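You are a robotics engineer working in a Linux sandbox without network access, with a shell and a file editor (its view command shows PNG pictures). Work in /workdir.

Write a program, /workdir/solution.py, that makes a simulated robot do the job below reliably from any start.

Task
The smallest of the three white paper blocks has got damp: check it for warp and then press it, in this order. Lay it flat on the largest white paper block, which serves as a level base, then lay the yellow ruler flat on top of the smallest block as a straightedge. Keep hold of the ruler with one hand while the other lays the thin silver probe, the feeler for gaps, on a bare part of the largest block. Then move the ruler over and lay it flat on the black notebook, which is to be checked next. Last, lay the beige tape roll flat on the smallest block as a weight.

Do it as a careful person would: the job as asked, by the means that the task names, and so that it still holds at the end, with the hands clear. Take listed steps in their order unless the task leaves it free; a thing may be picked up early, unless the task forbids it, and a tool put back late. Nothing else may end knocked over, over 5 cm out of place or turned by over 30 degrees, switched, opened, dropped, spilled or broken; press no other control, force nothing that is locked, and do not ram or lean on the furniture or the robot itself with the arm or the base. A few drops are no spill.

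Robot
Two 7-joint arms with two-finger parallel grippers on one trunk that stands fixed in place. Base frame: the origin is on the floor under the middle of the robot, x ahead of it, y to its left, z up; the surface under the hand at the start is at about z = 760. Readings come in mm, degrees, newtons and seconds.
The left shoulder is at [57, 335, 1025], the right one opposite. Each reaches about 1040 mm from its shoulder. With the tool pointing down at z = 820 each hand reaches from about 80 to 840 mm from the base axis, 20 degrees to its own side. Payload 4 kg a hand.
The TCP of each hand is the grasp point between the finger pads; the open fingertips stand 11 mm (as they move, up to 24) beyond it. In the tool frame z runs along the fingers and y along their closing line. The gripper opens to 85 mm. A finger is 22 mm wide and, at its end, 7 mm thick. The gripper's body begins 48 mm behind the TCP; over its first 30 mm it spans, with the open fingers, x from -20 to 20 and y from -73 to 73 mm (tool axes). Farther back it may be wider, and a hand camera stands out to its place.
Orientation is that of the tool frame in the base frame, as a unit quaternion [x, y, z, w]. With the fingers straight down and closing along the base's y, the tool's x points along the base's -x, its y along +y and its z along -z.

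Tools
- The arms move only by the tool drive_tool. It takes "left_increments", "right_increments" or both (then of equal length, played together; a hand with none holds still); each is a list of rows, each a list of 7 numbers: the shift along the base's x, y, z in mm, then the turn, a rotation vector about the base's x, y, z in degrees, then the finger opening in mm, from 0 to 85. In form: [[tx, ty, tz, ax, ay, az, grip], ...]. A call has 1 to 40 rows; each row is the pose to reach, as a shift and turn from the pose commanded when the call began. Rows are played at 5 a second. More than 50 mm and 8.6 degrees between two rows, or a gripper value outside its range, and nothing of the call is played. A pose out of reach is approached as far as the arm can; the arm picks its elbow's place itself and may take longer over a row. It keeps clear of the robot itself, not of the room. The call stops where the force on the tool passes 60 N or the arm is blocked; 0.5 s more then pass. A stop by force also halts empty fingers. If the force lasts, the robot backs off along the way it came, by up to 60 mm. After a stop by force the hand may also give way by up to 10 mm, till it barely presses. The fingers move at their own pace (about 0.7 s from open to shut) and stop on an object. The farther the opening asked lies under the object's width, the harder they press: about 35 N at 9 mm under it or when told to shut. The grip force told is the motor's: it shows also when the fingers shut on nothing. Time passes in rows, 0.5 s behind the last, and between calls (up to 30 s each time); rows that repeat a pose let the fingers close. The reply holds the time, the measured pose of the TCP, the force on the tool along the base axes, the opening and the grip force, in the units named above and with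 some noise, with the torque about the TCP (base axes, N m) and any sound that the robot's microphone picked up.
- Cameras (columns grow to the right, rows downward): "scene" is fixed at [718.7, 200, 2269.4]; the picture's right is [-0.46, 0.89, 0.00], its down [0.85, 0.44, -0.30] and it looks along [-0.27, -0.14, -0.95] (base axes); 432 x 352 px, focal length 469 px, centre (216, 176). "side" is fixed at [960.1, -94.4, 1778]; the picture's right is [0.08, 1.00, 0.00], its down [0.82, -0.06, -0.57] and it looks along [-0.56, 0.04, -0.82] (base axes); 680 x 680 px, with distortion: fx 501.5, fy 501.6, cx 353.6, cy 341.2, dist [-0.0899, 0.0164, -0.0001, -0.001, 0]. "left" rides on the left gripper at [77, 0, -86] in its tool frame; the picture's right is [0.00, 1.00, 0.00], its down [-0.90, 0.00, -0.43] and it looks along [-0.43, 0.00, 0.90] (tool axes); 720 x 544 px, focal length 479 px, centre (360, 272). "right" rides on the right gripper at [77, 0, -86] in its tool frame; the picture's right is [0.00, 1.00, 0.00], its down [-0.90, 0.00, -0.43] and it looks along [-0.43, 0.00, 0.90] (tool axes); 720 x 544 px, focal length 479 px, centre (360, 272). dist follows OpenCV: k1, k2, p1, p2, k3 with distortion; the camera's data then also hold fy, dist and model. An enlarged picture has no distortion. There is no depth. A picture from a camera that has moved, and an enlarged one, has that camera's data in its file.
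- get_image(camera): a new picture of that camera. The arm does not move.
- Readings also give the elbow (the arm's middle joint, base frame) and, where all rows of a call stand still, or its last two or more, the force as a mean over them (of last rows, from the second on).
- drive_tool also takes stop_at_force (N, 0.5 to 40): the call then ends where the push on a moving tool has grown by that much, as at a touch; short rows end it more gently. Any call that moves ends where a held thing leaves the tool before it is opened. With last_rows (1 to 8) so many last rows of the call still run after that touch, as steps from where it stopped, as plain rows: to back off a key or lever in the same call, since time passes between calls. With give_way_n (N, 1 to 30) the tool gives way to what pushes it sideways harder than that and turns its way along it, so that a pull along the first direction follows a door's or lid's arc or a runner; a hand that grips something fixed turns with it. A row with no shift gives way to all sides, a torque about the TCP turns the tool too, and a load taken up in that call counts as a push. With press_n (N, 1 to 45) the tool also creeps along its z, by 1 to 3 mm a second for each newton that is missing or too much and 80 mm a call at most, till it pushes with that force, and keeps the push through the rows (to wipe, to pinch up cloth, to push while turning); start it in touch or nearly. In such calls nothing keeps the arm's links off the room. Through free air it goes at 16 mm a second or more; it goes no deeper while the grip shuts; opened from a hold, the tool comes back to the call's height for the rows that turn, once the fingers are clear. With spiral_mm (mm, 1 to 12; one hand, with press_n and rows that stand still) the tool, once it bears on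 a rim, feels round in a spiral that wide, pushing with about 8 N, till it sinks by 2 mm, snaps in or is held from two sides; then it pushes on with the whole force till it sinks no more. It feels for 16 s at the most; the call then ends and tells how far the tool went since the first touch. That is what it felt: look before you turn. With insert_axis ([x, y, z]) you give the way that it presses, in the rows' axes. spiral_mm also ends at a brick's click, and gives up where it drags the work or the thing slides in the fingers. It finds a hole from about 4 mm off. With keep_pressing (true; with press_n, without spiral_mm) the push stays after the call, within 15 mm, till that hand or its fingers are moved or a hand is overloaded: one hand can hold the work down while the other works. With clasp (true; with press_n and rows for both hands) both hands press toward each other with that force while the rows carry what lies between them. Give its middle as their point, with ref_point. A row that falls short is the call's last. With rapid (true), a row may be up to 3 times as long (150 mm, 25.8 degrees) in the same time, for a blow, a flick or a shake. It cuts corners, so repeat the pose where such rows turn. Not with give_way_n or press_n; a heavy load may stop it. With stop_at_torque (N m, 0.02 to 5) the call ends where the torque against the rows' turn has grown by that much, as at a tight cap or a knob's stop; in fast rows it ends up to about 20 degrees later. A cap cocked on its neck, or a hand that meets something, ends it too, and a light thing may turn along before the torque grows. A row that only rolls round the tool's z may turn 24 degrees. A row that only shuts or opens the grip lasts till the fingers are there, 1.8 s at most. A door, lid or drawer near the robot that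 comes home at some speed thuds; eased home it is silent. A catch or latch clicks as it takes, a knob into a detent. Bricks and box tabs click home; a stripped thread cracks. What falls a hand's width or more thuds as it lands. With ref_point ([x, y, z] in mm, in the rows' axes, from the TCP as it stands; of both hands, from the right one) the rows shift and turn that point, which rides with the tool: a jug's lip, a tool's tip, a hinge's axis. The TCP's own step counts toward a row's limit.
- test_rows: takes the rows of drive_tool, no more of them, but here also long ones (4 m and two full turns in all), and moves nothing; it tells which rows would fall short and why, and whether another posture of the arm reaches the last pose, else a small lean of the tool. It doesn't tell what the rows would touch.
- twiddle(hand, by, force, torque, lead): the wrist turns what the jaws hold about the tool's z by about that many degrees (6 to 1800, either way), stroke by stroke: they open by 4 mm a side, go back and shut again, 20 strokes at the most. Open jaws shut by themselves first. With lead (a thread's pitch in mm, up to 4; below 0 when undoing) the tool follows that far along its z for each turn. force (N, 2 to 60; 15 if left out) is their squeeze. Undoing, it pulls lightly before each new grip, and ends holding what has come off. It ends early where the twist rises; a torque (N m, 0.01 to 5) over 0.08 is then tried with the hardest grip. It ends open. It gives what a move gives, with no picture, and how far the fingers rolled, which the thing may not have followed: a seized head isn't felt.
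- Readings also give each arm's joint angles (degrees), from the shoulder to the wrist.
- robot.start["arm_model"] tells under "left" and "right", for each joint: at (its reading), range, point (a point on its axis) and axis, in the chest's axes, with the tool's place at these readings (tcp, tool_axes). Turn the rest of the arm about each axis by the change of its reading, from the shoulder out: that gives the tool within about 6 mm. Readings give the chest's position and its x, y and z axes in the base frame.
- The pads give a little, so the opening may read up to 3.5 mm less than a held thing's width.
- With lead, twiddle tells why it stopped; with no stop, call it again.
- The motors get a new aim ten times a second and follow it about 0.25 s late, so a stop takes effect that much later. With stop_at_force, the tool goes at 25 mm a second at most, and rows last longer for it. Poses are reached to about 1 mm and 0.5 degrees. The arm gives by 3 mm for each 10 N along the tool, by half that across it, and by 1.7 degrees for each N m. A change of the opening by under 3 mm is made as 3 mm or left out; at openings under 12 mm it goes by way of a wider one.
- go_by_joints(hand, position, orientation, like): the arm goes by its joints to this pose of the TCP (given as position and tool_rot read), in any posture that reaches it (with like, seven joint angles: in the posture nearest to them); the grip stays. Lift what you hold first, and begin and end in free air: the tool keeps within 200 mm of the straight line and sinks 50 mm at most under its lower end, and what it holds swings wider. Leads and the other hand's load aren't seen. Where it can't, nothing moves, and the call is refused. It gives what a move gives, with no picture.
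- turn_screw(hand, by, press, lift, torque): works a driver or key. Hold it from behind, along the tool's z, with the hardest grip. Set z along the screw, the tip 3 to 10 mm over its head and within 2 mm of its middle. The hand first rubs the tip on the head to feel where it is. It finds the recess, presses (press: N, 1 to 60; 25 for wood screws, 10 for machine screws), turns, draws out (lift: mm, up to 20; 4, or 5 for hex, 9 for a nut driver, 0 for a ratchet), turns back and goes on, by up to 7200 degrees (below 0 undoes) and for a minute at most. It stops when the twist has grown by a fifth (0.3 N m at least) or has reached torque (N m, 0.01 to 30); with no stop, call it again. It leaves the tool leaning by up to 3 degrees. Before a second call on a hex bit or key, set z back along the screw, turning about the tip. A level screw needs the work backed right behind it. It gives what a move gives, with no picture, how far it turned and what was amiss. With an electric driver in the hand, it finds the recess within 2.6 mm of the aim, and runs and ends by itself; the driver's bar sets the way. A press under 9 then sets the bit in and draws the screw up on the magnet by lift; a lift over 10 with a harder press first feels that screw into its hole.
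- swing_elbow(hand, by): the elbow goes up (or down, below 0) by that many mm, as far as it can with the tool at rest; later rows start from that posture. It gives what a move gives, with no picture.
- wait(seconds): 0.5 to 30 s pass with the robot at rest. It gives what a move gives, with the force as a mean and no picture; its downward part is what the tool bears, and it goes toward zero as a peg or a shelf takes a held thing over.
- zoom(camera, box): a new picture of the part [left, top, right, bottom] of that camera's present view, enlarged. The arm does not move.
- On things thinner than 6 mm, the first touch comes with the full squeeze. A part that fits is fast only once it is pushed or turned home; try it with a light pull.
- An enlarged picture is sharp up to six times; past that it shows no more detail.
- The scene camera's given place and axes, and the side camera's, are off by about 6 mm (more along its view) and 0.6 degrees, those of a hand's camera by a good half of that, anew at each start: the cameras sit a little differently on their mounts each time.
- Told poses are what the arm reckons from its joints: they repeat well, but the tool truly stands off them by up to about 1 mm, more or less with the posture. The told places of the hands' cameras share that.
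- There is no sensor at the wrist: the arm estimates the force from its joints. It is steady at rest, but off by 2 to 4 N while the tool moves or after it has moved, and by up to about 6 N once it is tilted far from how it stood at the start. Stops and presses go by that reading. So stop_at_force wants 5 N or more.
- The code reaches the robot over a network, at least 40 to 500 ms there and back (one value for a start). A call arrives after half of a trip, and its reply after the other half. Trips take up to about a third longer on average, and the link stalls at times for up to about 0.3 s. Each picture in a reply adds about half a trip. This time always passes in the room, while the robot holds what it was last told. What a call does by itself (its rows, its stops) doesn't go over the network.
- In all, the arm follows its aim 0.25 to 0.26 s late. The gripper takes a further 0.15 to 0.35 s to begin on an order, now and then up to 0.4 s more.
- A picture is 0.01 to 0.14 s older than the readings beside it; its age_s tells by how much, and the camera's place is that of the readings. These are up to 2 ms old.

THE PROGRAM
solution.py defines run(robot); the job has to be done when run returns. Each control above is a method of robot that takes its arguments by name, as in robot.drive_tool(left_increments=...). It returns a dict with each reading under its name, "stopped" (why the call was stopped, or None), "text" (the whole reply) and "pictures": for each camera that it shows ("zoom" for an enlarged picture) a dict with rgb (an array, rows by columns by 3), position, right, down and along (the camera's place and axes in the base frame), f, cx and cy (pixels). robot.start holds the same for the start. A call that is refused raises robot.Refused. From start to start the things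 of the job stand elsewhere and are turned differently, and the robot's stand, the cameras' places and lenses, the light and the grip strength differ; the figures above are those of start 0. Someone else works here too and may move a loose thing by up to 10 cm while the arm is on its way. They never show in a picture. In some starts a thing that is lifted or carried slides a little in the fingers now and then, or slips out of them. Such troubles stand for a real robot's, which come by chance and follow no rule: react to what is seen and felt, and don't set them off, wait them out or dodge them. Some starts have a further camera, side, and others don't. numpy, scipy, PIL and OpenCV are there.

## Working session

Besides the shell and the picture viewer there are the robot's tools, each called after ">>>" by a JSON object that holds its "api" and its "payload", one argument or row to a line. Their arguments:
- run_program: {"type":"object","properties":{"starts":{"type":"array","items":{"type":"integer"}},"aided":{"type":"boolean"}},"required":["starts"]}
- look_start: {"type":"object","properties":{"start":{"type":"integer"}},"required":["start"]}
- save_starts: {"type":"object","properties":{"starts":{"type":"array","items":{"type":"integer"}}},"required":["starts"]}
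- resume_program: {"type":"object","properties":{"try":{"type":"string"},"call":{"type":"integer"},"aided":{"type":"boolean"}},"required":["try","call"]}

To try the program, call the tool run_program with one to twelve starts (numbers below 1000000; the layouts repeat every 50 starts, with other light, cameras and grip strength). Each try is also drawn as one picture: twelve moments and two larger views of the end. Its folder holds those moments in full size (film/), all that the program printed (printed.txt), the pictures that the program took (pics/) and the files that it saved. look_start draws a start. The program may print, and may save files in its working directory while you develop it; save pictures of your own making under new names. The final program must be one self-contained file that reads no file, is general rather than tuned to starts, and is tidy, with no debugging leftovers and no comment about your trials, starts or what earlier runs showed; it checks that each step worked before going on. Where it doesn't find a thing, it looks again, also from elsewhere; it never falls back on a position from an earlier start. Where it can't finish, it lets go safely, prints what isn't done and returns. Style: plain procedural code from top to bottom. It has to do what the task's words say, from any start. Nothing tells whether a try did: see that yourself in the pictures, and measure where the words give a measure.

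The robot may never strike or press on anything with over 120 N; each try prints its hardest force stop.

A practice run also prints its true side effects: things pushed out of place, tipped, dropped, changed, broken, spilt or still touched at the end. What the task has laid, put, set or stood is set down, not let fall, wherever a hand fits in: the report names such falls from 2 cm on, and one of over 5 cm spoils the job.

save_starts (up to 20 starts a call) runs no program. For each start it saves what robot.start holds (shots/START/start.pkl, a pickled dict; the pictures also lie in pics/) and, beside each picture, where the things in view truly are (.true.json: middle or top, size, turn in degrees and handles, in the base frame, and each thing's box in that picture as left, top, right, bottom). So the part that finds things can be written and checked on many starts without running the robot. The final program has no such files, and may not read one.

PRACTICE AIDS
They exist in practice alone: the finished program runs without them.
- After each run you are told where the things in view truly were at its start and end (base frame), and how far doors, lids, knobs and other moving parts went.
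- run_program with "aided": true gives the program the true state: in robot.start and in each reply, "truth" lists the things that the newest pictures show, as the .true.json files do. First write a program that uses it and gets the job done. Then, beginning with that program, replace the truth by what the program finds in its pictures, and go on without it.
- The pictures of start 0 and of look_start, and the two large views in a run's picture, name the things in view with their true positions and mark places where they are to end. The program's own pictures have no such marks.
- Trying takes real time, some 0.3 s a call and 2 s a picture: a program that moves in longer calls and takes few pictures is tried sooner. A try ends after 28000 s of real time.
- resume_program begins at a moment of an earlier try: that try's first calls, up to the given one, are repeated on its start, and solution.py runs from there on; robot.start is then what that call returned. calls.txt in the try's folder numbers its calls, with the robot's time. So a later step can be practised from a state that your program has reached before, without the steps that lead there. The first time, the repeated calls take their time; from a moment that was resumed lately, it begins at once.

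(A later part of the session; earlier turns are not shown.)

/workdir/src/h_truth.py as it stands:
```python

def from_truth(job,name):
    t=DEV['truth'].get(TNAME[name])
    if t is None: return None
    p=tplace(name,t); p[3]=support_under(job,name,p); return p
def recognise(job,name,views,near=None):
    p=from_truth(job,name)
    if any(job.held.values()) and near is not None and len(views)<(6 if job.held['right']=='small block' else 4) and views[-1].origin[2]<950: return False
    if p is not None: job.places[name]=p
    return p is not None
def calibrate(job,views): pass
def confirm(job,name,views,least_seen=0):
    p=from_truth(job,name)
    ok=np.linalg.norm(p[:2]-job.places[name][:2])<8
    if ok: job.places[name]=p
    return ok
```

>>> {"api": "run_program", "payload": {
  "starts": [3,53,103,153],
  "aided": true
}}

```text
start 3: the program ran to its end; ended at 569 s after 432 calls; force stops 0; side effects: none; picture: runs/013_start3/film.png
truly, at the start (base frame, mm): postcard block middle [575.0, -175.0, 765.0], turned -170.0 degrees; large paper block middle [523.0, 128.0, 765.0], turned 155.0 degrees; ruler middle [527.0, 438.0, 761.0], turned -142.0 degrees; stirring probe middle [643.0, -356.0, 764.0], turned 89.0 degrees; notebook middle [481.0, 647.0, 766.0], turned -87.0 degrees; masking tape middle [496.0, -342.0, 772.0], turned -32.0 degrees; quinacridone gold half pan middle [748.0, 260.0, 765.0], turned 12.0 degrees; quinacridone burnt orange half pan middle [764.0, 275.0, 765.0], turned -56.0 degrees; arylide yellow deep half pan middle [767.0, 316.0, 765.0], turned 4.0 degrees; naphthol red half pan middle [758.0, 230.0, 765.0], turned -92.0 degrees; quinacridone red half pan middle [767.0, 249.0, 765.0], turned -98.0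 degrees; alizarin crimson half pan middle [758.0, 209.0, 765.0], turned -91.0 degrees; ultramarine blue half pan middle [757.0, 182.0, 765.0], turned -84.0 degrees; french ultramarine half pan middle [753.0, 158.0, 765.0], turned -84.0 degrees; quinacridone gold tube middle [734.0, 106.0, 766.0], turned 3.0 degrees; sap green half pan middle [755.0, 138.0, 765.0], turned -92.0 degrees
truly, at the end (base frame, mm): postcard block middle [575.0, -175.0, 765.0], turned -170.0 degrees; large paper block middle [523.0, 128.0, 765.0], turned 155.0 degrees; ruler middle [527.0, 438.0, 761.0], turned -142.0 degrees; stirring probe middle [643.0, -356.0, 764.0], turned 89.0 degrees; notebook middle [481.0, 647.0, 766.0], turned -87.0 degrees; masking tape middle [496.0, -342.0, 772.0], turned -32.0 degrees; watercolor block middle [752.0, 499.0, 765.0], turned -88.0 degrees; arylide yellow deep half pan middle [767.0, 316.0, 765.0], turned 4.0 degrees; quinacridone gold half pan middle [748.0, 260.0, 765.0], turned 12.0 degrees; sponge middle [715.0, 655.0, 776.0]; quinacridone burnt orange half pan middle [764.0, 275.0, 765.0], turned -56.0 degrees; quinacridone red half pan middle [767.0, 249.0, 765.0], turned -98.0 degrees; naphthol red half pan middle [758.0, 230.0, 765.0], turned -92.0 degrees; round brush middle [843.0, 501.0, 764.0], turned 91.0 degrees; arylide yellow deep tube middle [824.0, 313.0, 768.0], turned -105.0 degrees; alizarin crimson half pan middle [758.0, 209.0, 765.0], turned -91.0 degrees
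lv -1 ask 22 still 1: surf 760.2 z 783.2 Fz 2.4 gap 34.0 gf 28.9 -> HELD 57s
lv -1 ask 22 still 0: surf 760.4 z 783.5 Fz 2.7 gap 34.0 gf 28.8 -> HELD 43s
lv -5 ask 22 still 0: surf 760.2 z 783.2 Fz 9.9 gap 34.0 gf 27.9 -> HELD 46s
lv -5 ask 31 still 0: surf 760.3 z 783.1 Fz 8.9 gap 34.0 gf 16.8 -> HELD 49s
lv -5 ask 32.5 still 0: surf 760.1 z 783.0 Fz 9.2 gap 34.0 gf 16.4 -> HELD 51s
lv -10 ask 31 still 0: surf 760.2 z 783.1 Fz 18.1 gap 34.0 gf 18.9 -> HELD 48s
lv -5 ask 31 still 1: surf 760.1 z 782.9 Fz 9.5 gap 34.0 gf 16.2 -> HELD 57s
lv -1 ask 31 still 0: surf 760.4 z 783.4 Fz 2.6 gap 34.0 gf 19.0 -> HELD 50s
lv -5 ask 0 still 0: surf 760.3 z 783.2 Fz 11.1 gap 34.0 gf 29.2 -> HELD 41s

start 53: the program ran to its end; ended at 379 s after 257 calls; force stops 0; side effects: none; picture: runs/013_start53/film.png
truly, at the start (base frame, mm): postcard block middle [575.0, -175.0, 765.0], turned -170.0 degrees; large paper block middle [523.0, 128.0, 765.0], turned 155.0 degrees; ruler middle [527.0, 438.0, 761.0], turned -142.0 degrees; stirring probe middle [643.0, -356.0, 764.0], turned 89.0 degrees; notebook middle [481.0, 647.0, 766.0], turned -87.0 degrees; masking tape middle [496.0, -342.0, 772.0], turned -32.0 degrees; burnt sienna tube middle [728.0, -188.0, 768.0], turned -94.0 degrees; palette tin middle [730.0, -70.0, 767.0], turned -90.0 degrees; cerulean blue tube middle [734.0, -225.0, 768.0], turned -87.0 degrees; burnt sienna tube cap middle [765.0, -190.0, 770.0], turned -94.0 degrees; fine marker middle [734.0, -297.0, 765.0], turned -96.0 degrees; cerulean blue tube cap middle [771.0, -223.0, 770.0], turned -87.0 degrees; quinacridone gold tube middle [734.0, 106.0, 766.0], turned 3.0 degrees; quinacridone gold half pan middle [748.0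, 260.0, 765.0], turned 12.0 degrees; alizarin crimson half pan middle [758.0, 209.0, 765.0], turned -91.0 degrees; naphthol red half pan middle [758.0, 230.0, 765.0], turned -92.0 degrees
truly, at the end (base frame, mm): postcard block middle [575.0, -175.0, 765.0], turned -170.0 degrees; large paper block middle [523.0, 128.0, 765.0], turned 155.0 degrees; ruler middle [510.0, 459.0, 761.0], turned -135.0 degrees; stirring probe middle [643.0, -356.0, 764.0], turned 89.0 degrees; notebook middle [481.0, 647.0, 766.0], turned -87.0 degrees; masking tape middle [496.0, -342.0, 772.0], turned -32.0 degrees; watercolor block middle [752.0, 499.0, 765.0], turned -88.0 degrees; sponge middle [715.0, 655.0, 776.0]; arylide yellow deep half pan middle [767.0, 316.0, 765.0], turned 4.0 degrees; burnt sienna tube middle [728.0, -188.0, 768.0], turned -94.0 degrees; quinacridone gold half pan middle [748.0, 260.0, 765.0], turned 12.0 degrees; quinacridone burnt orange half pan middle [764.0, 275.0, 765.0], turned -56.0 degrees; palette tin middle [730.0, -70.0, 767.0], turned -90.0 degrees; cerulean blue tube middle [734.0, -225.0, 768.0], turned -87.0 degrees; quinacridone red half pan middle [767.0, 249.0, 765.0], turned -98.0 degrees; burnt sienna tube cap middle [765.0, -190.0, 770.0], turned -94.0 degrees
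lv -1 ask 22 still 1: surf 759.9 z 783.2 Fz 2.8 gap 34.0 gf 37.8 -> HELD 63s
lv -1 ask 22 still 0: surf 759.8 z 783.0 Fz 2.3 gap 34.0 gf 37.7 -> lost 18s
lv -5 ask 22 still 0: surf 760.1 z 782.9 Fz 10.6 gap 34.0 gf 37.8 -> lost 2s
lv -5 ask 31 still 0: surf 759.9 z 782.9 Fz 9.4 gap 34.0 gf 18.5 -> lost 1s
lv -5 ask 32.5 still 0: surf 760.1 z 783.0 Fz 8.4 gap 34.0 gf 17.8 -> lost 22s
lv -10 ask 31 still 0: surf 759.9 z 782.8 Fz 18.1 gap 34.0 gf 17.8 -> lost 50s
lv -5 ask 31 still 1: surf 760.1 z 782.7 Fz 7.2 gap 34.0 gf 18.3 -> HELD 63s
lv -1 ask 31 still 0: surf 759.8 z 783.2 Fz 3.5 gap 34.0 gf 16.9 -> lost 20s
lv -5 ask 0 still 0: surf 760.0 z 782.9 Fz 9.6 gap 34.0 gf 37.4 -> lost 14s

start 103: the program ran to its end; ended at 307 s after 242 calls; force stops 0; side effects: none; picture: runs/013_start103/film.png
truly, at the start (base frame, mm): postcard block middle [575.0, -175.0, 765.0], turned -170.0 degrees; large paper block middle [523.0, 128.0, 765.0], turned 155.0 degrees; ruler middle [527.0, 438.0, 761.0], turned -142.0 degrees; stirring probe middle [643.0, -356.0, 764.0], turned 89.0 degrees; notebook middle [481.0, 647.0, 766.0], turned -87.0 degrees; masking tape middle [496.0, -342.0, 772.0], turned -32.0 degrees; burnt sienna tube middle [728.0, -188.0, 768.0], turned -94.0 degrees; cerulean blue tube middle [734.0, -225.0, 768.0], turned -87.0 degrees; fine marker middle [734.0, -297.0, 765.0], turned -96.0 degrees; burnt sienna tube cap middle [765.0, -190.0, 770.0], turned -94.0 degrees; palette tin middle [730.0, -70.0, 767.0], turned -90.0 degrees; cerulean blue tube cap middle [771.0, -223.0, 770.0], turned -87.0 degrees; marker cap middle [784.0, -302.0, 765.0], turned -96.0 degrees; pencil middle [760.0, -370.0, 764.0], turned 6.0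 degrees; quinacridone gold half pan middle [748.0, 260.0, 765.0], turned 12.0 degrees; palette tin lid middle [803.0, -70.0, 766.0], turned to 182.0 degrees (shut 0.0, open 182.0)
truly, at the end (base frame, mm): postcard block middle [575.0, -175.0, 765.0], turned -170.0 degrees; large paper block middle [523.0, 128.0, 765.0], turned 155.0 degrees; ruler middle [524.0, 449.0, 761.0], turned -135.0 degrees; stirring probe middle [643.0, -356.0, 764.0], turned 89.0 degrees; notebook middle [481.0, 647.0, 766.0], turned -87.0 degrees; masking tape middle [496.0, -342.0, 772.0], turned -32.0 degrees; watercolor block middle [751.0, 499.0, 765.0], turned -88.0 degrees; sponge middle [715.0, 655.0, 776.0]; arylide yellow deep half pan middle [767.0, 316.0, 765.0], turned 4.0 degrees; quinacridone gold half pan middle [748.0, 260.0, 765.0], turned 12.0 degrees; quinacridone burnt orange half pan middle [764.0, 275.0, 765.0], turned -56.0 degrees; quinacridone red half pan middle [767.0, 249.0, 765.0], turned -98.0 degrees; round brush middle [843.0, 501.0, 764.0], turned 91.0 degrees; burnt sienna tube middle [728.0, -188.0, 768.0], turned -94.0 degrees; naphthol red half pan middle [758.0, 230.0, 765.0], turned -92.0 degrees; cerulean blue tube middle [734.0, -225.0, 768.0], turned -87.0 degrees
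truly, parts that move: palette tin lid turns from 0 (shut) to 182 (open) degrees: 182 at the start, 182 to 182 on the way, 182 at the end
lv -1 ask 22 still 1: surf 760.5 z 783.4 Fz 3.2 gap 34.0 gf 34.8 -> HELD 57s
lv -1 ask 22 still 0: surf 760.2 z 783.5 Fz 4.6 gap 34.0 gf 34.5 -> lost 22s
lv -5 ask 22 still 0: surf 760.3 z 783.5 Fz 11.4 gap 34.0 gf 28.6 -> lost 7s
lv -5 ask 31 still 0: surf 760.6 z 783.4 Fz 10.6 gap 34.0 gf 20.2 -> lost 9s
lv -5 ask 32.5 still 0: surf 760.6 z 783.6 Fz 9.4 gap 34.0 gf 18.3 -> lost 11s
lv -10 ask 31 still 0: surf 760.3 z 783.4 Fz 20.2 gap 34.0 gf 16.8 -> lost 2s
lv -5 ask 31 still 1: surf 760.5 z 783.5 Fz 11.8 gap 34.0 gf 20.6 -> HELD 57s
lv -1 ask 31 still 0: surf 760.5 z 783.4 Fz 7.0 gap 34.0 gf 20.3 -> lost 1s
lv -5 ask 0 still 0: surf 760.5 z 783.5 Fz 9.0 gap 34.0 gf 34.5 -> lost 35s

start 153: the program ran to its end; ended at 631 s after 395 calls; force stops 0; side effects: none; picture: runs/013_start153/film.png
truly, at the start (base frame, mm): postcard block middle [575.0, -175.0, 765.0], turned -170.0 degrees; large paper block middle [523.0, 128.0, 765.0], turned 155.0 degrees; ruler middle [527.0, 438.0, 761.0], turned -142.0 degrees; stirring probe middle [643.0, -356.0, 764.0], turned 89.0 degrees; notebook middle [481.0, 647.0, 766.0], turned -87.0 degrees; masking tape middle [496.0, -342.0, 772.0], turned -32.0 degrees; burnt sienna tube middle [728.0, -188.0, 768.0], turned -94.0 degrees; cerulean blue tube middle [734.0, -225.0, 768.0], turned -87.0 degrees; fine marker middle [734.0, -297.0, 765.0], turned -96.0 degrees; burnt sienna tube cap middle [765.0, -190.0, 770.0], turned -94.0 degrees; palette tin middle [730.0, -70.0, 767.0], turned -90.0 degrees; cerulean blue tube cap middle [771.0, -223.0, 770.0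], turned -87.0 degrees; pencil middle [760.0, -370.0, 764.0], turned 6.0 degrees; marker cap middle [784.0, -301.0, 765.0], turned -96.0 degrees; quinacridone gold half pan middle [748.0, 260.0, 765.0], turned 12.0 degrees; palette tin lid middle [803.0, -70.0, 766.0], turned to 182.0 degrees (shut 0.0, open 182.0)
truly, at the end (base frame, mm): postcard block middle [575.0, -175.0, 765.0], turned -170.0 degrees; large paper block middle [523.0, 128.0, 765.0], turned 155.0 degrees; ruler middle [528.0, 437.0, 761.0], turned -142.0 degrees; stirring probe middle [643.0, -356.0, 764.0], turned 89.0 degrees; notebook middle [481.0, 647.0, 766.0], turned -87.0 degrees; masking tape middle [496.0, -342.0, 772.0], turned -32.0 degrees; watercolor block middle [752.0, 500.0, 765.0], turned -88.0 degrees; arylide yellow deep half pan middle [767.0, 317.0, 765.0], turned 4.0 degrees; quinacridone gold half pan middle [748.0, 260.0, 765.0], turned 12.0 degrees; sponge middle [715.0, 655.0, 776.0]; quinacridone burnt orange half pan middle [764.0, 275.0, 765.0], turned -55.0 degrees; quinacridone red half pan middle [766.0, 250.0, 765.0], turned -98.0 degrees; naphthol red half pan middle [758.0, 230.0, 765.0], turned -92.0 degrees; burnt sienna tube middle [728.0, -188.0, 768.0], turned -94.0 degrees; cerulean blue tube middle [734.0, -225.0, 768.0], turned -87.0 degrees; fine marker middle [734.0, -297.0, 765.0], turned -96.0 degrees
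truly, parts that move: palette tin lid turns from 0 (shut) to 182 (open) degrees: 182 at the start, 182 to 182 on the way, 182 at the end
lv -1 ask 22 still 1: surf 760.3 z 784.0 Fz 4.1 gap 22.4 gf 0.1 -> lost 2s
lv -1 ask 22 still 0: surf 760.2 z 783.1 Fz 2.7 gap 34.0 gf 36.2 -> HELD 52s
lv -5 ask 22 still 0: surf 760.0 z 783.0 Fz 9.5 gap 34.0 gf 36.0 -> HELD 55s
lv -5 ask 31 still 0: surf 760.1 z 783.1 Fz 9.5 gap 34.0 gf 17.0 -> HELD 54s
lv -5 ask 32.5 still 0: surf 760.2 z 783.2 Fz 8.7 gap 34.0 gf 21.0 -> HELD 55s
lv -10 ask 31 still 0: surf 760.2 z 782.9 Fz 18.5 gap 34.0 gf 17.4 -> HELD 57s
lv -5 ask 31 still 1: surf 760.2 z 783.1 Fz 10.0 gap 34.0 gf 17.7 -> HELD 68s
lv -1 ask 31 still 0: surf 760.1 z 783.0 Fz 2.6 gap 34.0 gf 17.6 -> HELD 60s
lv -5 ask 0 still 0: surf 760.1 z 783.1 Fz 11.2 gap 34.0 gf 35.6 -> HELD 63s
```

```bash
cd /workdir && cat build.sh && wc -l src/*.py && cat src/a_head.py src/b_sight.py
```

```text
#!/bin/bash
# build.sh truth|log|final
cd /workdir/src
cat a_head.py b_sight.py c_find.py d_look.py e_job.py > ../solution.py
[ "$1" = truth ] && cat h_truth.py h_log.py >> ../solution.py
[ "$1" = log ] && cat h_log.py >> ../solution.py
python3 -m py_compile ../solution.py && wc -l ../solution.py
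  302 src/a_head.py
  143 src/b_sight.py
  246 src/c_find.py
   87 src/d_look.py
  470 src/e_job.py
   78 src/h_log.py
   16 src/h_truth.py
   33 src/x_exp.py
 1375 total
"""Check the small paper block for warp, then press it under the tape roll.

Lengths are in mm and angles in degrees, in the base frame. A thing's place is
[x, y, heading of its long side, height of its underside]. A hand's pose is
(TCP position, yaw, lean): yaw is the way its camera faces, and lean tips the
tool about that direction.
"""
from types import SimpleNamespace

import cv2
import numpy as np
from scipy.optimize import least_squares
from scipy.spatial.transform import Rotation

TABLE = 760.0
SIDE = {"left": 1, "right": -1}
SHOULDER = {"left": np.array([57.0, 335.0, 1025.0]), "right": np.array([57.0, -335.0, 1025.0])}
ARM_SPAN = (245.0, 725.0)    # shoulder to wrist, nearly folded and nearly stretched
ARM_POSTURE = [-10.0, 25.0, -45.0, 85.0, 20.0, 80.0, 140.0]      # elbow up and out, wrist unwound
HAND_LENGTH = 309.0      # wrist to TCP
OPEN = 85.0

# Length, width and height. The probe's are those of its handle.
SIZE = {
    "large block": (260.0, 180.0, 10.0),
    "small block": (150.0, 105.0, 10.0),
    "notebook": (210.0, 152.0, 12.5),
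    "ruler": (312.0, 34.0, 3.0),
    "probe": (96.0, 6.5, 6.5),
    "tape": (112.0, 112.0, 25.0),
}
NEEDLE = 44.0            # the probe's thin end, ahead of its handle
TAPE_WALL = 18.0
FLAT = ("large block", "notebook", "small block")
RESTS_ON = {"large block": (), "notebook": (), "small block": FLAT[:2], "tape": FLAT,
            "ruler": (*FLAT, "tape"), "probe": (*FLAT, "tape")}
SLACK = {"notebook": 4.0, "tape": 2.5, "probe": 2.3}      # how far a soft or ragged rim may stray from its outline

HOVER = TABLE + 65.0     # fingertip height for the last look at a thing
CARRY = TABLE + 36.0     # fingertip height with a load: just over all that lies about
CLASP_CARRY = CARRY - 4.0
LOOKOUT = 430.0          # camera height over the table for a wide view
CLASP_LEAN = 15.0
CLASP_FORCE = 22.0
TRIES = 5

MAP_BOX = (150.0, 850.0, -780.0, 860.0)      # x from, x to, y from, y to


# ---------------------------------------------------------------- geometry

def heading(angle):
    return np.array([np.cos(np.radians(angle)), np.sin(np.radians(angle))])


def bearing(vector):
    return np.degrees(np.arctan2(vector[1], vector[0]))


def wrap(angle, period=360.0):
    return (angle + period / 2) % period - period / 2


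def to_base(place, points):
    """Points given along and across a thing, as base x and y."""
    return place[:2] + np.asarray(points) @ np.array([heading(place[2]), heading(place[2] + 90)])


def to_thing(place, points):
    return (np.asarray(points) - place[:2]) @ np.array([heading(place[2]), heading(place[2] + 90)]).T


def at_height(points, z):
    points = np.asarray(points, float)
    return np.concatenate([points, np.broadcast_to(z, points.shape[:-1])[..., None]], axis=-1)


def patch(u_from, u_to, v_from, v_to, step=4.0):
    """Points that cover a rectangle, its rim included."""
    u = np.linspace(u_from, u_to, int(abs(u_to - u_from) / step) + 2)
    v = np.linspace(v_from, v_to, int(abs(v_to - v_from) / step) + 2)
    return np.stack(np.meshgrid(u, v), axis=-1).reshape(-1, 2)


def footprint(name, grow=0.0):
    """The corners of a thing's outer outline, in its own axes."""
    u, v = SIZE[name][0] / 2 + grow, SIZE[name][1] / 2 + grow
    if name == "tape":
        return u * heading(np.arange(0, 360, 10)).T
    ahead = u + (NEEDLE if name == "probe" else 0.0)
    return np.array([[-u, -v], [ahead, -v], [ahead, v], [-u, v]])


def solid(name, place, grow=0.0):
    """The corners of a thing's body in the base frame."""
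    corners = to_base(place, footprint(name, grow))
    return np.vstack([at_height(corners, place[3]), at_height(corners, place[3] + SIZE[name][2])])


def depth_in(job, points, name):
    """How far each point lies inside a thing's outline; under zero it is outside."""
    length, width, _ = SIZE[name]
    u, v = np.abs(to_thing(job.places[name], points)).T
    return length / 2 - np.hypot(u, v) if name == "tape" else np.minimum(length / 2 - u, width / 2 - v)


def top_of(job, name):
    return job.places[name][3] + SIZE[name][2]


def support_under(job, name, place):
    """The height of the table, or of the highest thing that this one overlaps and can lie on."""
    length, width, _ = SIZE[name]
    points = to_base(place, patch(-length / 2, length / 2, -width / 2, width / 2, step=10.0))
    if name == "tape":
        points = to_base(place, footprint(name))
    return max([TABLE] + [top_of(job, other) for other in RESTS_ON[name] if other in job.places
                          and other not in job.held.values() and depth_in(job, points, other).max() > 6.0])


def tip_length(gap):
    """How far the fingertips stand beyond the TCP at this opening."""
    return np.interp(gap, [0, 12, 25, 40, 55, 70, 85], [23.9, 24.2, 23.8, 22.3, 19.9, 16.2, 10.8])


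def grip_width(name):
    return TAPE_WALL if name == "tape" else SIZE[name][1]


def attitude(yaw, lean=0.0):
    return Rotation.from_euler("ZXY", [yaw, lean, 180.0], degrees=True)


def easy_yaw(hand, point, yaw, period=180.0):
    """The least turned yaw of this direction that keeps the wrist off its end stop."""
    limit = bearing(point[:2] - SHOULDER[hand][:2]) - 20.0 * SIDE[hand]
    return limit + SIDE[hand] * ((SIDE[hand] * (yaw - limit)) % period)


def in_reach(hand, pose):
    wrist = pose[0] - attitude(pose[1], pose[2]).apply([0.0, 0.0, HAND_LENGTH])
    return ARM_SPAN[0] < np.linalg.norm(wrist - SHOULDER[hand]) < ARM_SPAN[1]


# ------------------------------------------------------------------ motion

def position(job, hand):
    return np.array(job.now[hand + "_position"], float)


def rotation(job, hand):
    return Rotation.from_quat(job.now[hand + "_tool_rot"])


def gap(job, hand):
    return job.now[hand + "_finger_gap"]


def fingertips(job, hand):
    return position(job, hand) + rotation(job, hand).apply([0.0, 0.0, tip_length(gap(job, hand))])


def tip_height(job, hand):
    return fingertips(job, hand)[2]


def take_load(job, hand, name):
    """Note how a thing sits in the hand, so that its place can follow the hand."""
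    place, tips = job.places[name], fingertips(job, hand)
    frame = np.array([*tips[:2], job.yaw[hand]])
    job.held[hand] = name
    job.seat[hand] = np.array([*to_thing(frame, place[:2]), wrap(place[2] - frame[2]), place[3] - tips[2]])


def drop_load(job, hand):
    """Note that the load has left the hand and lies on what is under it."""
    name, job.held[hand] = job.held[hand], None
    job.places[name][3] = support_under(job, name, job.places[name])


def drive(job, rows, **options):
    """Play rows, and keep up with each wrist's whole turns and each load's place."""
    increments = {hand + "_increments": np.round(hand_rows, 3).tolist() for hand, hand_rows in rows.items()}
    job.now = job.robot.drive_tool(**increments, **options)
    for hand in rows:
        job.yaw[hand] += wrap(bearing(rotation(job, hand).apply([-1.0, 0.0, 0.0])) - job.yaw[hand])
        if job.held[hand]:
            tips, seat = fingertips(job, hand), job.seat[hand]
            middle = to_base(np.array([*tips[:2], job.yaw[hand]]), seat[:2])
            job.places[job.held[hand]] = np.array([*middle, job.yaw[hand] + seat[2], tips[2] + seat[3]])
    return job.now["stopped"]


def row_to(job, hand, point, yaw, lean):
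    turn = (attitude(yaw, lean) * rotation(job, hand).inv()).as_rotvec(degrees=True)
    return [*(point - position(job, hand)), *turn, job.grip[hand]]


def lean_of(job, hand):
    upright = Rotation.from_euler("z", -job.yaw[hand], degrees=True) * rotation(job, hand)
    return bearing(upright.apply([0.0, 1.0, 0.0])[1:])


def move(job, goals, step=45.0, **options):
    """Take each hand straight to its pose. False if one was stopped or fell short."""
    starts = {hand: np.array([*position(job, hand), job.yaw[hand], lean_of(job, hand)]) for hand in goals}
    ways = {hand: np.array([*point, yaw, lean]) - starts[hand] for hand, (point, yaw, lean) in goals.items()}
    count = max(max(1.0, np.linalg.norm(way[:3]) / step, np.linalg.norm(way[3:]) / 7.0) for way in ways.values())
    shares = np.linspace(0.0, 1.0, int(np.ceil(count)) + 1)[1:]
    for part in np.array_split(shares, int(np.ceil(len(shares) / 22))):
        poses = {hand: starts[hand] + np.outer(part, ways[hand]) for hand in goals}
        rows = {hand: [row_to(job, hand, pose[:3], pose[3], pose[4]) for pose in poses[hand]] for hand in goals}
        if drive(job, rows, **options):
            return False
        for hand in goals:
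            if np.linalg.norm(position(job, hand) - poses[hand][-1, :3]) > 4.0 or abs(job.yaw[hand] - poses[hand][-1, 3]) > 1.5:
                return False
    return True


def at_level(job, hand, z):
    """The hand's present pose with its fingertips at this height."""
    return position(job, hand) + [0.0, 0.0, z - tip_height(job, hand)], job.yaw[hand], lean_of(job, hand)


def unwind(job, hand):
    """Bring an empty hand's arm into its usual posture, high over its own side of the desk."""
    point, yaw = np.array([450.0, 330.0 * SIDE[hand], TABLE + 300.0]), 20.0 * SIDE[hand]
    move(job, {hand: at_level(job, hand, max(tip_height(job, hand), TABLE + 160.0))})
    job.now = job.robot.go_by_joints(hand=hand, position=point.tolist(),
                                     orientation=attitude(yaw).as_quat().tolist(), like=ARM_POSTURE)
    job.yaw[hand] = yaw


def travel(job, goals):
    """Move through free air, rising first from among the things on the table. False if it did not get there."""
    loads = [job.held[hand] for hand in goals]
    for _ in range(2):
        low = {hand: at_level(job, hand, CARRY) for hand in goals if tip_height(job, hand) < CARRY - 4.0}
        if (not low or move(job, low, step=12.0)) and move(job, goals, step=25.0 if any(loads) else 45.0):
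            return True
        if [holds(job, hand) for hand in goals] != loads:
            break
        for hand in goals:
            if not job.held[hand] and not -150.0 < job.now[hand + "_joint angles"][6] < 173.0:
                unwind(job, hand)
    return False


def set_grip(job, hand, opening):
    job.grip[hand] = opening
    drive(job, {hand: [[0, 0, 0, 0, 0, 0, opening]] * 2})


def touch_down(job, hand, surface):
    """Lower the hand till it is felt to bear on something. Returns the fingertips' height."""
    goal = {hand: at_level(job, hand, TABLE - 6.0)}
    load, stopped_at = job.held[hand], np.inf
    while not move(job, goal, step=3.0, stop_at_force=6.0) and holds(job, hand) == load:
        height = tip_height(job, hand)
        if height < surface + 1.5 or height > stopped_at - 1.0:
            break
        stopped_at = height
    return tip_height(job, hand)


def clasp_holds(job):
    """Whether both hands press, and stand the small block's span apart."""
    apart = position(job, "left") - position(job, "right")
    forces = np.array(job.now["left_contact_force"]) - job.now["right_contact_force"]
    return forces @ apart / np.linalg.norm(apart) > 10.0 and 10.0 < np.linalg.norm(apart) - job.clasp_span < 30.0


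def holds(job, hand):
    """The name of what the hand still holds, if anything; fingers that have lost their load close up."""
    name = job.held[hand]
    if name and not (clasp_holds(job) if name == "small block" else abs(gap(job, hand) - grip_width(name)) < 4.0):
        print(f"The {name} is not in the {hand} hand.")
        drop_load(job, hand)
    return job.held[hand]


def let_go(job, hand, height=HOVER + 20.0):
    """Open a little where the load rests, and lift the fingers straight off it."""
    if job.held[hand]:
        drop_load(job, hand)
    set_grip(job, hand, min(OPEN, gap(job, hand) + 12.0))
    move(job, {hand: at_level(job, hand, height)}, step=15.0)


def park(job, hand):
    """Take a hand out to its own side: high when empty, low over a clear spot with a load."""
    spots = patch(380.0, 500.0, 400.0 * SIDE[hand], 520.0 * SIDE[hand], step=40.0)
    if holds(job, hand):
        room = room_around(job, job.held[hand], TABLE)
        spot = max(spots, key=lambda point: clearance(room, point[None]))
        travel(job, {hand: carry_pose(job, hand, spot, easy_yaw(hand, spot, job.yaw[hand]))})
        return
    spot = spots.mean(axis=0)
    if SIDE[hand] * position(job, hand)[1] < 250.0 and tip_height(job, hand) < HOVER - 10.0:
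        travel(job, {hand: (at_height((spot + position(job, hand)[:2]) / 2, HOVER + 20.0), job.yaw[hand], 0.0)})
    travel(job, {hand: (at_height(spot, TABLE + 220.0), 45.0 * SIDE[hand], 0.0)})


# ---------------------------------------------------------------- pictures

def camera_frame(view):
    """The camera's place and axes, after its measured mounting error."""
    turn = Rotation.from_rotvec(view.mount[3:], degrees=True).as_matrix()
    return view.origin + view.mount[:3] @ view.axes, turn.T @ view.axes


def project(view, points):
    origin, axes = camera_frame(view)
    seen = (np.asarray(points, float) - origin) @ axes.T
    return view.centre + view.focal * seen[..., :2] / np.maximum(seen[..., 2:], 1.0)


def unproject(view, pixels, z):
    """Base x and y of pixels that show points at height z."""
    origin, axes = camera_frame(view)
    rays = at_height((pixels - view.centre) / view.focal, 1.0) @ axes
    return origin[:2] + rays[:, :2] * ((z - origin[2]) / rays[:, 2])[:, None]


def cover(mask, view, points, value):
    """Fill the part of a picture that the body with these corners covers."""
    pixels = np.clip(project(view, points), -5000, 5000).astype(np.int32)
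    cv2.fillConvexPoly(mask, cv2.convexHull(pixels), value)


def box_corners(x, y, z):
    return np.stack(np.meshgrid(x, y, z), axis=-1).reshape(-1, 3).astype(float)


def hide_robot(job, view):
    """Mark the parts of a picture that fingers, loads and the other arm may cover."""
    for hand in SIDE:
        tcp, tool = position(job, hand), rotation(job, hand)
        inner, tip = gap(job, hand) / 2 - 5.0, tip_length(gap(job, hand))
        parts = []
        for side in (-1, 1):
            parts.append(box_corners([-17, 18], side * np.array([inner, inner + 25]), [tip - 50, tip + 2]))
            parts.append(box_corners([-20, 20], side * np.array([inner, 78]), [-60, tip - 42]))
        if job.held[hand] in ("ruler", "probe"):
            half = SIZE[job.held[hand]][1] / 2 + 5.0
            parts.append(box_corners([-170, 120], [-half, half], [tip - 6, tip]))
        if hand != view.hand:
            parts.append(box_corners([-55, 95], [-60, 60], [-HAND_LENGTH - 50, -60]))
        for part in parts:
            cover(view.clear, view, tcp + tool.apply(part), 0.0)
    for name in {"small block", "tape"} & set(job.held.values()):
        cover(view.clear, view, solid(name, job.places[name], grow=5.0), 0.0)


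def take_view(job, hand):
    picture = job.robot.get_image(camera=hand)["pictures"][hand]
    rgb = cv2.GaussianBlur(np.asarray(picture["rgb"], np.float32), (0, 0), 0.8)
    view = SimpleNamespace(
        hand=hand, rgb=rgb, clear=np.ones(rgb.shape[:2], np.float32), mount=job.mount[hand],
        origin=np.array(picture["position"], float), focal=picture["f"],
        axes=np.array([picture["right"], picture["down"], picture["along"]], float),
        centre=np.array([picture["cx"], picture["cy"]]) - 0.5, likeness={})
    hide_robot(job, view)
    return view


def sample(image, pixels):
    return cv2.remap(image, pixels.astype(np.float32), None, cv2.INTER_LINEAR)


def grid(box, cell):
    x, y = np.arange(box[0], box[1], cell), np.arange(box[2], box[3], cell)
    return np.stack(np.meshgrid(x, y, indexing="ij"), axis=-1)


def ramp(value, zero, one):
    return np.clip((value - zero) / (one - zero), 0.0, 1.0)


def matness(rgb):
    """How much each pixel looks like the teal desk mat, lit or in shadow."""
    red, green, blue = np.moveaxis(rgb, -1, 0)
    return ramp((np.minimum(green, blue * 1.3) - red) / (green + red + 12.0), 0.1, 0.22)


# ------------------------------------------------------- the map of the desk

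def map_cells(points):
    """Columns and rows of base points in the desk's map, which has a cell a millimetre."""
    return (np.asarray(points) - [MAP_BOX[0], MAP_BOX[2]])[..., ::-1]


def paint(cells, name, place, value, grow=0.0):
    corners = map_cells(to_base(place, footprint(name, grow)))
    cv2.fillConvexPoly(cells, np.round(corners).astype(np.int32), value)
    if name == "tape" and value:
        centre = np.round(map_cells(place[:2])).astype(int).tolist()
        cv2.circle(cells, centre, int(SIZE[name][0] / 2 - TAPE_WALL), 0, -1)


def bare_mat(job, views):
    """Which cells of the map the views show, past the job's things, and which of them as bare mat."""
    cells = at_height(grid(MAP_BOX, 1.0), TABLE + 2.0)
    shown, bare = np.zeros((2, *cells.shape[:2]), bool)
    for view in views:
        clear = view.clear.copy()
        for name, place in job.places.items():
            cover(clear, view, solid(name, place, grow=3.0), 0.0)
        pixels = project(view, cells)
        in_view = sample(clear, pixels) > 0.99
        shown |= in_view
        bare |= in_view & (sample(matness(view.rgb), pixels) > 0.5)
    return shown, bare


def outline_desk(job, views):
    """Keep the extent of the mat: the flush rim and the floor beyond it are in no one's way."""
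    bare = cv2.morphologyEx(bare_mat(job, views)[1].astype(np.uint8), cv2.MORPH_OPEN, np.ones((15, 15), np.uint8))
    if not bare.any():
        raise RuntimeError("the desk is not to be seen")
    mat = cv2.fillConvexPoly(np.zeros_like(bare), cv2.convexHull(cv2.findNonZero(bare)), 1)
    job.mat = cv2.erode(mat, np.ones((17, 17), np.uint8))


def update_map(job, views):
    """Note where the views show clutter: whatever is neither mat nor one of the job's things."""
    shown, bare = bare_mat(job, views)
    job.clutter[shown] = ~bare[shown]
    for name, place in job.places.items():
        paint(job.clutter, name, place, 0, grow=4.0 + 0.5 * SIZE[name][2])


def room_around(job, name, z):
    """Each map cell's distance from the nearest thing, the named one aside, that stands higher than z."""
    taken = cv2.morphologyEx(job.clutter & job.mat, cv2.MORPH_OPEN, np.ones((3, 3), np.uint8))
    for other, place in job.places.items():
        if other != name and other not in job.held.values() and top_of(job, other) > z + 1.0:
            paint(taken, other, place, 1)
    return cv2.distanceTransform(1 - taken, cv2.DIST_L2, 5) - cv2.distanceTransform(taken, cv2.DIST_L2, 5)


def clearance(room, points):
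    columns, rows = np.round(map_cells(points)).astype(int).T
    return room[np.clip(rows, 0, room.shape[0] - 1), np.clip(columns, 0, room.shape[1] - 1)].min()
```

```bash
cd /workdir && cat src/c_find.py
```

```text
# ------------------------------------------------------- recognising things

def thin_ridges(job, view):
    """Narrow streaks that are lighter than their ground, or darker than the paper of a block."""
    darkest = view.rgb.min(axis=-1)
    ground = cv2.medianBlur(darkest.astype(np.uint8), 2 * int(11.0 * view.focal / (view.origin[2] - TABLE)) + 1)
    lighter = np.log((darkest + 8.0) / (ground + 8.5))
    paper = np.zeros_like(darkest)
    for block, grow, value in (("large block", -3.0, 1.0), ("small block", 6.0, 0.0), ("small block", -3.0, 1.0)):
        if block in job.places:
            cover(paper, view, solid(block, job.places[block], grow), value)
    return 6.0 * np.tanh(np.maximum(lighter / 1.5, -lighter * paper / 0.25))


def likeness(job, view, name):
    """A picture that is high on the named thing and drops at its rim. One unit is a faint edge."""
    kind = name.split()[-1]
    if kind not in view.likeness:
        red, green, blue = np.moveaxis(view.rgb, -1, 0)
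        darkest, brightest = view.rgb.min(axis=-1), view.rgb.max(axis=-1)
        if kind == "block":
            value = darkest / 2.5
        elif kind == "ruler":
            value = ((red + green) / 2 - blue) / 20.0
        elif kind == "tape":
            value = 30.0 * (red - blue) / (red + blue + 30.0)
        elif kind == "notebook":
            value = 5.0 * ramp((brightest - darkest) / (brightest + 12.0), 0.42, 0.15) * ramp(brightest, 150.0, 100.0)
        else:
            value = thin_ridges(job, view)
        view.likeness[kind] = value.astype(np.float32)
    return view.likeness[kind]


def telling(job, view, name, z):
    """The parts of a picture in which other known things neither hide nor mimic a thing lying at height z."""
    clear = view.clear.copy()
    if name == "small block" and z > TABLE + 5.0:
        fringe = np.ones_like(clear)
        cover(fringe, view, solid("large block", job.places["large block"], grow=15.0), 0.0)
        cover(fringe, view, solid("large block", job.places["large block"], grow=-2.5)[4:], 1.0)
        clear *= fringe
    for other, place in job.places.items():
        if name in RESTS_ON[other] and place[3] > z + 2.0 and other not in job.held.values():
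            cover(clear, view, solid(other, place, grow=1.0), 0.0)
    return clear


def rim(name):
    """Points round a thing's outline and their outward normals, in its own axes."""
    u, v = SIZE[name][0] / 2, SIZE[name][1] / 2
    if name == "tape":
        normals = heading(np.arange(0.0, 360.0, 6.0)).T
        return np.vstack([u * normals, (u - TAPE_WALL) * normals[::2]]), np.vstack([normals, -normals[::2]])
    lines = []
    for side in (-1, 1):
        if name == "probe":
            lines += [((4 - u, side * v), (u - 12, side * v), (0, side)),
                      ((u + 6, side), (u + NEEDLE - 5, side), (0, side)), ((-u, -1), (-u, 1), (-1, 0))]
        else:
            lines += [((6 - u, side * v), (u - 6, side * v), (0, side)), ((side * u, 6 - v), (side * u, v - 6), (side, 0))]
    points = [np.linspace(start, end, int(np.linalg.norm(np.subtract(end, start)) / 5) + 2) for start, end, _ in lines]
    normals = [np.tile(line[2], (len(part), 1)) for line, part in zip(lines, points)]
    return np.vstack(points), np.vstack(normals).astype(float)


def outline_height(name):
    return SIZE[name][2] / (2 if name in ("probe", "notebook", "ruler") else 1)


def find_edges(job, view, name, place, reach):
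    """Look across each point of the rim for the edge that lies within reach of it."""
    own_points, own_normals = rim(name)
    points, normals = to_base(place, own_points), to_base(place, own_normals) - place[:2]
    z = np.full(len(points), place[3] + outline_height(name))
    if name in ("tape", "ruler", "notebook"):
        z = place[3] + SIZE[name][2] * (np.sum(normals * (view.origin[:2] - points), axis=1) < 0.0)
    offsets = np.arange(-reach - 2.0, reach + 2.1, 0.5)
    lattice = (points[:, None, None] + offsets[:, None, None] * normals[:, None, None]
               + np.linspace(-4.0, 4.0, 7)[:, None] * (normals @ [[0, 1], [-1, 0]])[:, None, None])
    pixels = project(view, at_height(lattice, z[:, None, None])).reshape(len(points), -1, 2)
    profile = sample(likeness(job, view, name), pixels).reshape(lattice.shape[:3]).mean(axis=2)
    drop = (profile[:, :-4] + profile[:, 1:-3] - profile[:, 3:-1] - profile[:, 4:])[:, 1:-1] / 2
    offsets = offsets[3:-3]
    appeal = np.log1p(np.maximum(drop, 0.0)) * np.exp(-0.5 * (offsets / reach) ** 2)
    peak = np.pad((drop[:, 1:-1] > drop[:, :-2]) & (drop[:, 1:-1] >= drop[:, 2:]), ((0, 0), (1, 1)))
    best = np.clip(np.argmax(appeal * peak, axis=1), 1, len(offsets) - 2)
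    before, top, after = (drop[np.arange(len(points)), best + step] for step in (-1, 0, 1))
    offset = offsets[best] + np.clip(0.25 * (after - before) / np.maximum(2 * top - before - after, 1e-6), -0.3, 0.3)
    shown = sample(telling(job, view, name, place[3]), pixels).min(axis=1) > 0.99
    found = shown & (top > 0.8) & peak.any(axis=1)
    return SimpleNamespace(view=view, shown=shown, found=found, offset=offset, z=z[found],
                           pixels=project(view, at_height(points + offset[:, None] * normals, z))[found],
                           points=own_points[found], normals=own_normals[found])


def misfit(edges, place):
    """How far each edge that was found lies outside the rim of a thing at this place."""
    seen = to_thing(place, unproject(edges.view, edges.pixels, edges.z))
    return np.sum((seen - edges.points) * edges.normals, axis=1)


def fit_place(job, name, views, guess, reaches=(8.0, 4.0, 3.0)):
    """Settle a guess on the edges in the views, and tell how well they bear it out.

    seen is the share of the rim that is in view, agree the share of that on which an edge lies,
    worst the same for the poorest side, and pinned whether edges fix the thing along both its axes.
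    """
    place, leeway = np.array(guess, float), np.array([30.0, 30.0, 20.0, 1.8])
    for reach in reaches:
        place[3] = support_under(job, name, place)
        edges = [find_edges(job, view, name, place, reach) for view in views]

        def residuals(change):
            moved, swell = place + [*change[:3], 0.0], change[3]
            return np.concatenate([misfit(part, moved) - swell for part in edges] + [0.3 * change[:3], [swell] * 3])

        change = least_squares(residuals, np.zeros(4), bounds=(-leeway, leeway), loss="cauchy", f_scale=reach / 4, max_nfev=30).x
        place[:3] += change[:3] * [1.0, 1.0, name != "tape"]
    slack = SLACK.get(name, 1.6)
    edges = [find_edges(job, view, name, place, slack + 2.5) for view in views]
    shown = sum(part.shown * 1.0 for part in edges)
    agree = sum(part.found / (1.0 + ((part.offset - change[3]) / slack) ** 4) for part in edges)
    normals = rim(name)[1]
    sides = [side for side in (normals @ heading(np.arange(0, 360, 90)) > 0.7).T if shown[side].sum() >= 4]
    return SimpleNamespace(place=place, seen=np.mean(shown > 0), agree=agree.sum() / max(shown.sum(), 1.0),
                           worst=min([1.0] + [agree[side].sum() / shown[side].sum() for side in sides]),
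                           pinned=(np.minimum(agree, 1.0) @ normals ** 2).min() > 5.0)


def contrast(image, shown, blur):
    """Where an image stands above or under its surroundings, from -1 to 1."""
    around = cv2.GaussianBlur(image * shown, (0, 0), blur) / (cv2.GaussianBlur(shown, (0, 0), blur) + 1e-6)
    return np.tanh(image - around) * shown


def template(name, angle, cell, blur):
    """The contrast that the thing alone would give, turned by angle."""
    length, width, _ = SIZE[name]
    turned = np.array([0.0, 0.0, angle])
    size = cell * np.ceil(np.abs(to_base(turned, footprint(name))).max(axis=0) / cell + 2 * blur)
    u, v = np.moveaxis(to_thing(turned, grid((-size[0], size[0] + 0.1, -size[1], size[1] + 0.1), cell)), -1, 0)
    outside = np.maximum(np.abs(u) - length / 2, np.abs(v) - width / 2)
    if name == "tape":
        outside = np.abs(np.hypot(u, v) - (width - TAPE_WALL) / 2) - TAPE_WALL / 2
    if name == "probe":
        outside = np.minimum(outside, np.maximum(np.abs(u - (length + NEEDLE) / 2) - NEEDLE / 2, np.abs(v) - 1.0))
    inside = ramp(outside, cell / 2, -cell / 2).astype(np.float32)
    return inside - cv2.GaussianBlur(inside, (0, 0), blur)


def likely_places(job, name, views, box, cell, count, turned=True):
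    """The places in a box where the views, laid flat on the desk, look most like the thing."""
    cells, blur = grid(box, cell), 2.5
    z = job.places[name][3] if name in job.places else TABLE
    pixels = [project(view, at_height(cells, z + outline_height(name))) for view in views]
    shown = [(sample(telling(job, view, name, z), part) > 0.99).astype(np.float32) for view, part in zip(views, pixels)]
    picture = sum(contrast(sample(likeness(job, view, name), part), mask, blur) for view, part, mask in zip(views, pixels, shown))
    picture, seen = picture / np.maximum(sum(shown), 1.0), np.minimum(sum(shown), 1.0)
    span = (0.0, {"tape": 1.0, "probe": 360.0}.get(name, 180.0)) if turned else job.places[name][2] + [-12.0, 12.0]
    best, best_angle = np.full((2, *cells.shape[:2]), -1.0)
    for angle in np.arange(*span, 250.0 * cell / max(SIZE[name][0], 140.0)):
        kernel = template(name, angle, cell, blur)
        weight = cv2.filter2D(seen, -1, np.abs(kernel), borderType=cv2.BORDER_CONSTANT) + 0.4 * np.abs(kernel).sum()
        score = cv2.filter2D(picture, -1, kernel, borderType=cv2.BORDER_CONSTANT) / weight
        best_angle[score > best] = angle
        best = np.maximum(best, score)
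    best[sample(job.mat, map_cells(cells)) == 0] = -1.0
    if not turned:
        best[np.linalg.norm(cells - job.places[name][:2], axis=-1) > 125.0] = -1.0
    places = []
    for _ in range(count):
        top = np.unravel_index(np.argmax(best), best.shape)
        places.append(np.array([*cells[top], best_angle[top], z]))
        best[np.linalg.norm(cells - cells[top], axis=-1) < 20.0] = -1.0
    return places


def convincing(job, name, fit):
    """Whether enough of the rim agrees. Less is asked where edges are faint, and after false alarms."""
    faint = name == "tape" or (name in ("small block", "probe") and fit.place[3] > TABLE)
    bar = max(0.45, (0.62 if faint else 0.8) - 0.12 * job.false_alarms[name])
    return fit.agree > bar and fit.worst > bar - 0.58


def recognise(job, name, views, near=None, in_part=False):
    """Search the views for a thing, near a point or all over the desk, and note its place.

    With in_part a corner of it is enough, provided that it has hardly turned.
    """
    span = SIZE[name][0] / 2 + 190.0
    box = MAP_BOX if near is None else (near[0] - span, near[0] + span, near[1] - span, near[1] + span)
    guesses = likely_places(job, name, views, box, 1.5 if name == "probe" else 2.5, 8, turned=not in_part)
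    fits = [fit_place(job, name, views, guess) for guess in guesses]
    fit = max(fits, key=lambda fit: fit.agree ** 2 * min(fit.seen, 0.8))
    job.hunch[name] = fit.place[:2]
    known = job.places.get(name)
    unmoved = known is not None and np.linalg.norm(fit.place[:2] - known[:2]) < 6.0
    job.false_alarms[name] += unmoved and fit.seen > 0.1
    enough = fit.pinned if in_part else fit.seen > (0.35 if name in FLAT and known is not None else 0.75)
    if enough and convincing(job, name, fit):
        job.places[name] = fit.place
        return True
    return False


def confirm(job, name, views, least_seen=0.0):
    """Whether the views, which may show only part of a thing, bear out its place. Refines that place."""
    fit = fit_place(job, name, views, job.places[name])
    if fit.seen < least_seen or not convincing(job, name, fit):
        return False
    job.places[name] = fit.place
    return True


def sightings(job, name, views):
    """A thing's rough place and its edges, fitted to each view alone, in the views that show it well."""
    options = []
    for guess in likely_places(job, name, views, MAP_BOX, 4.0, 3):
        fits = [(view, fit_place(job, name, [view], guess, (14.0, 8.0, 4.0, 3.0))) for view in views]
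        options.append([(view, fit) for view, fit in fits if fit.seen > 0.35 and fit.agree > 0.75])
    merits = [max([0.0] + [fit.seen * fit.agree for _, fit in option]) for option in options]
    if max(merits) < 0.7:
        return None, []
    option = options[int(np.argmax(merits))]
    return option[0][1].place, [find_edges(job, view, name, fit.place, 3.0) for view, fit in option]


def calibrate(job, views):
    """Measure how each hand's camera sits on its mount, from things that are seen from several sides."""
    seen = [sightings(job, name, views) for name in ("large block", "small block", "ruler", "tape")]
    seen = [(place, parts) for place, parts in seen if parts]
    spread = np.tile([1.5, 1.5, 1.5, 0.15, 0.15, 0.15], 2)

    def residuals(values, soften):
        job.mount["left"][:], job.mount["right"][:] = values[:6], values[6:12]
        misfits = [soften(misfit(edges, place + [*change[:3], 0.0]) - change[3])
                   for (place, parts), change in zip(seen, values[12:].reshape(-1, 4)) for edges in parts]
        return np.concatenate(misfits + [values[:12] / spread, 0.01 * values[12:]])

    values = np.zeros(12 + 4 * len(seen))
    for soften in (np.arcsinh, np.tanh):
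        values = least_squares(residuals, values, args=(soften,), max_nfev=20).x
    residuals(values, np.tanh)
```

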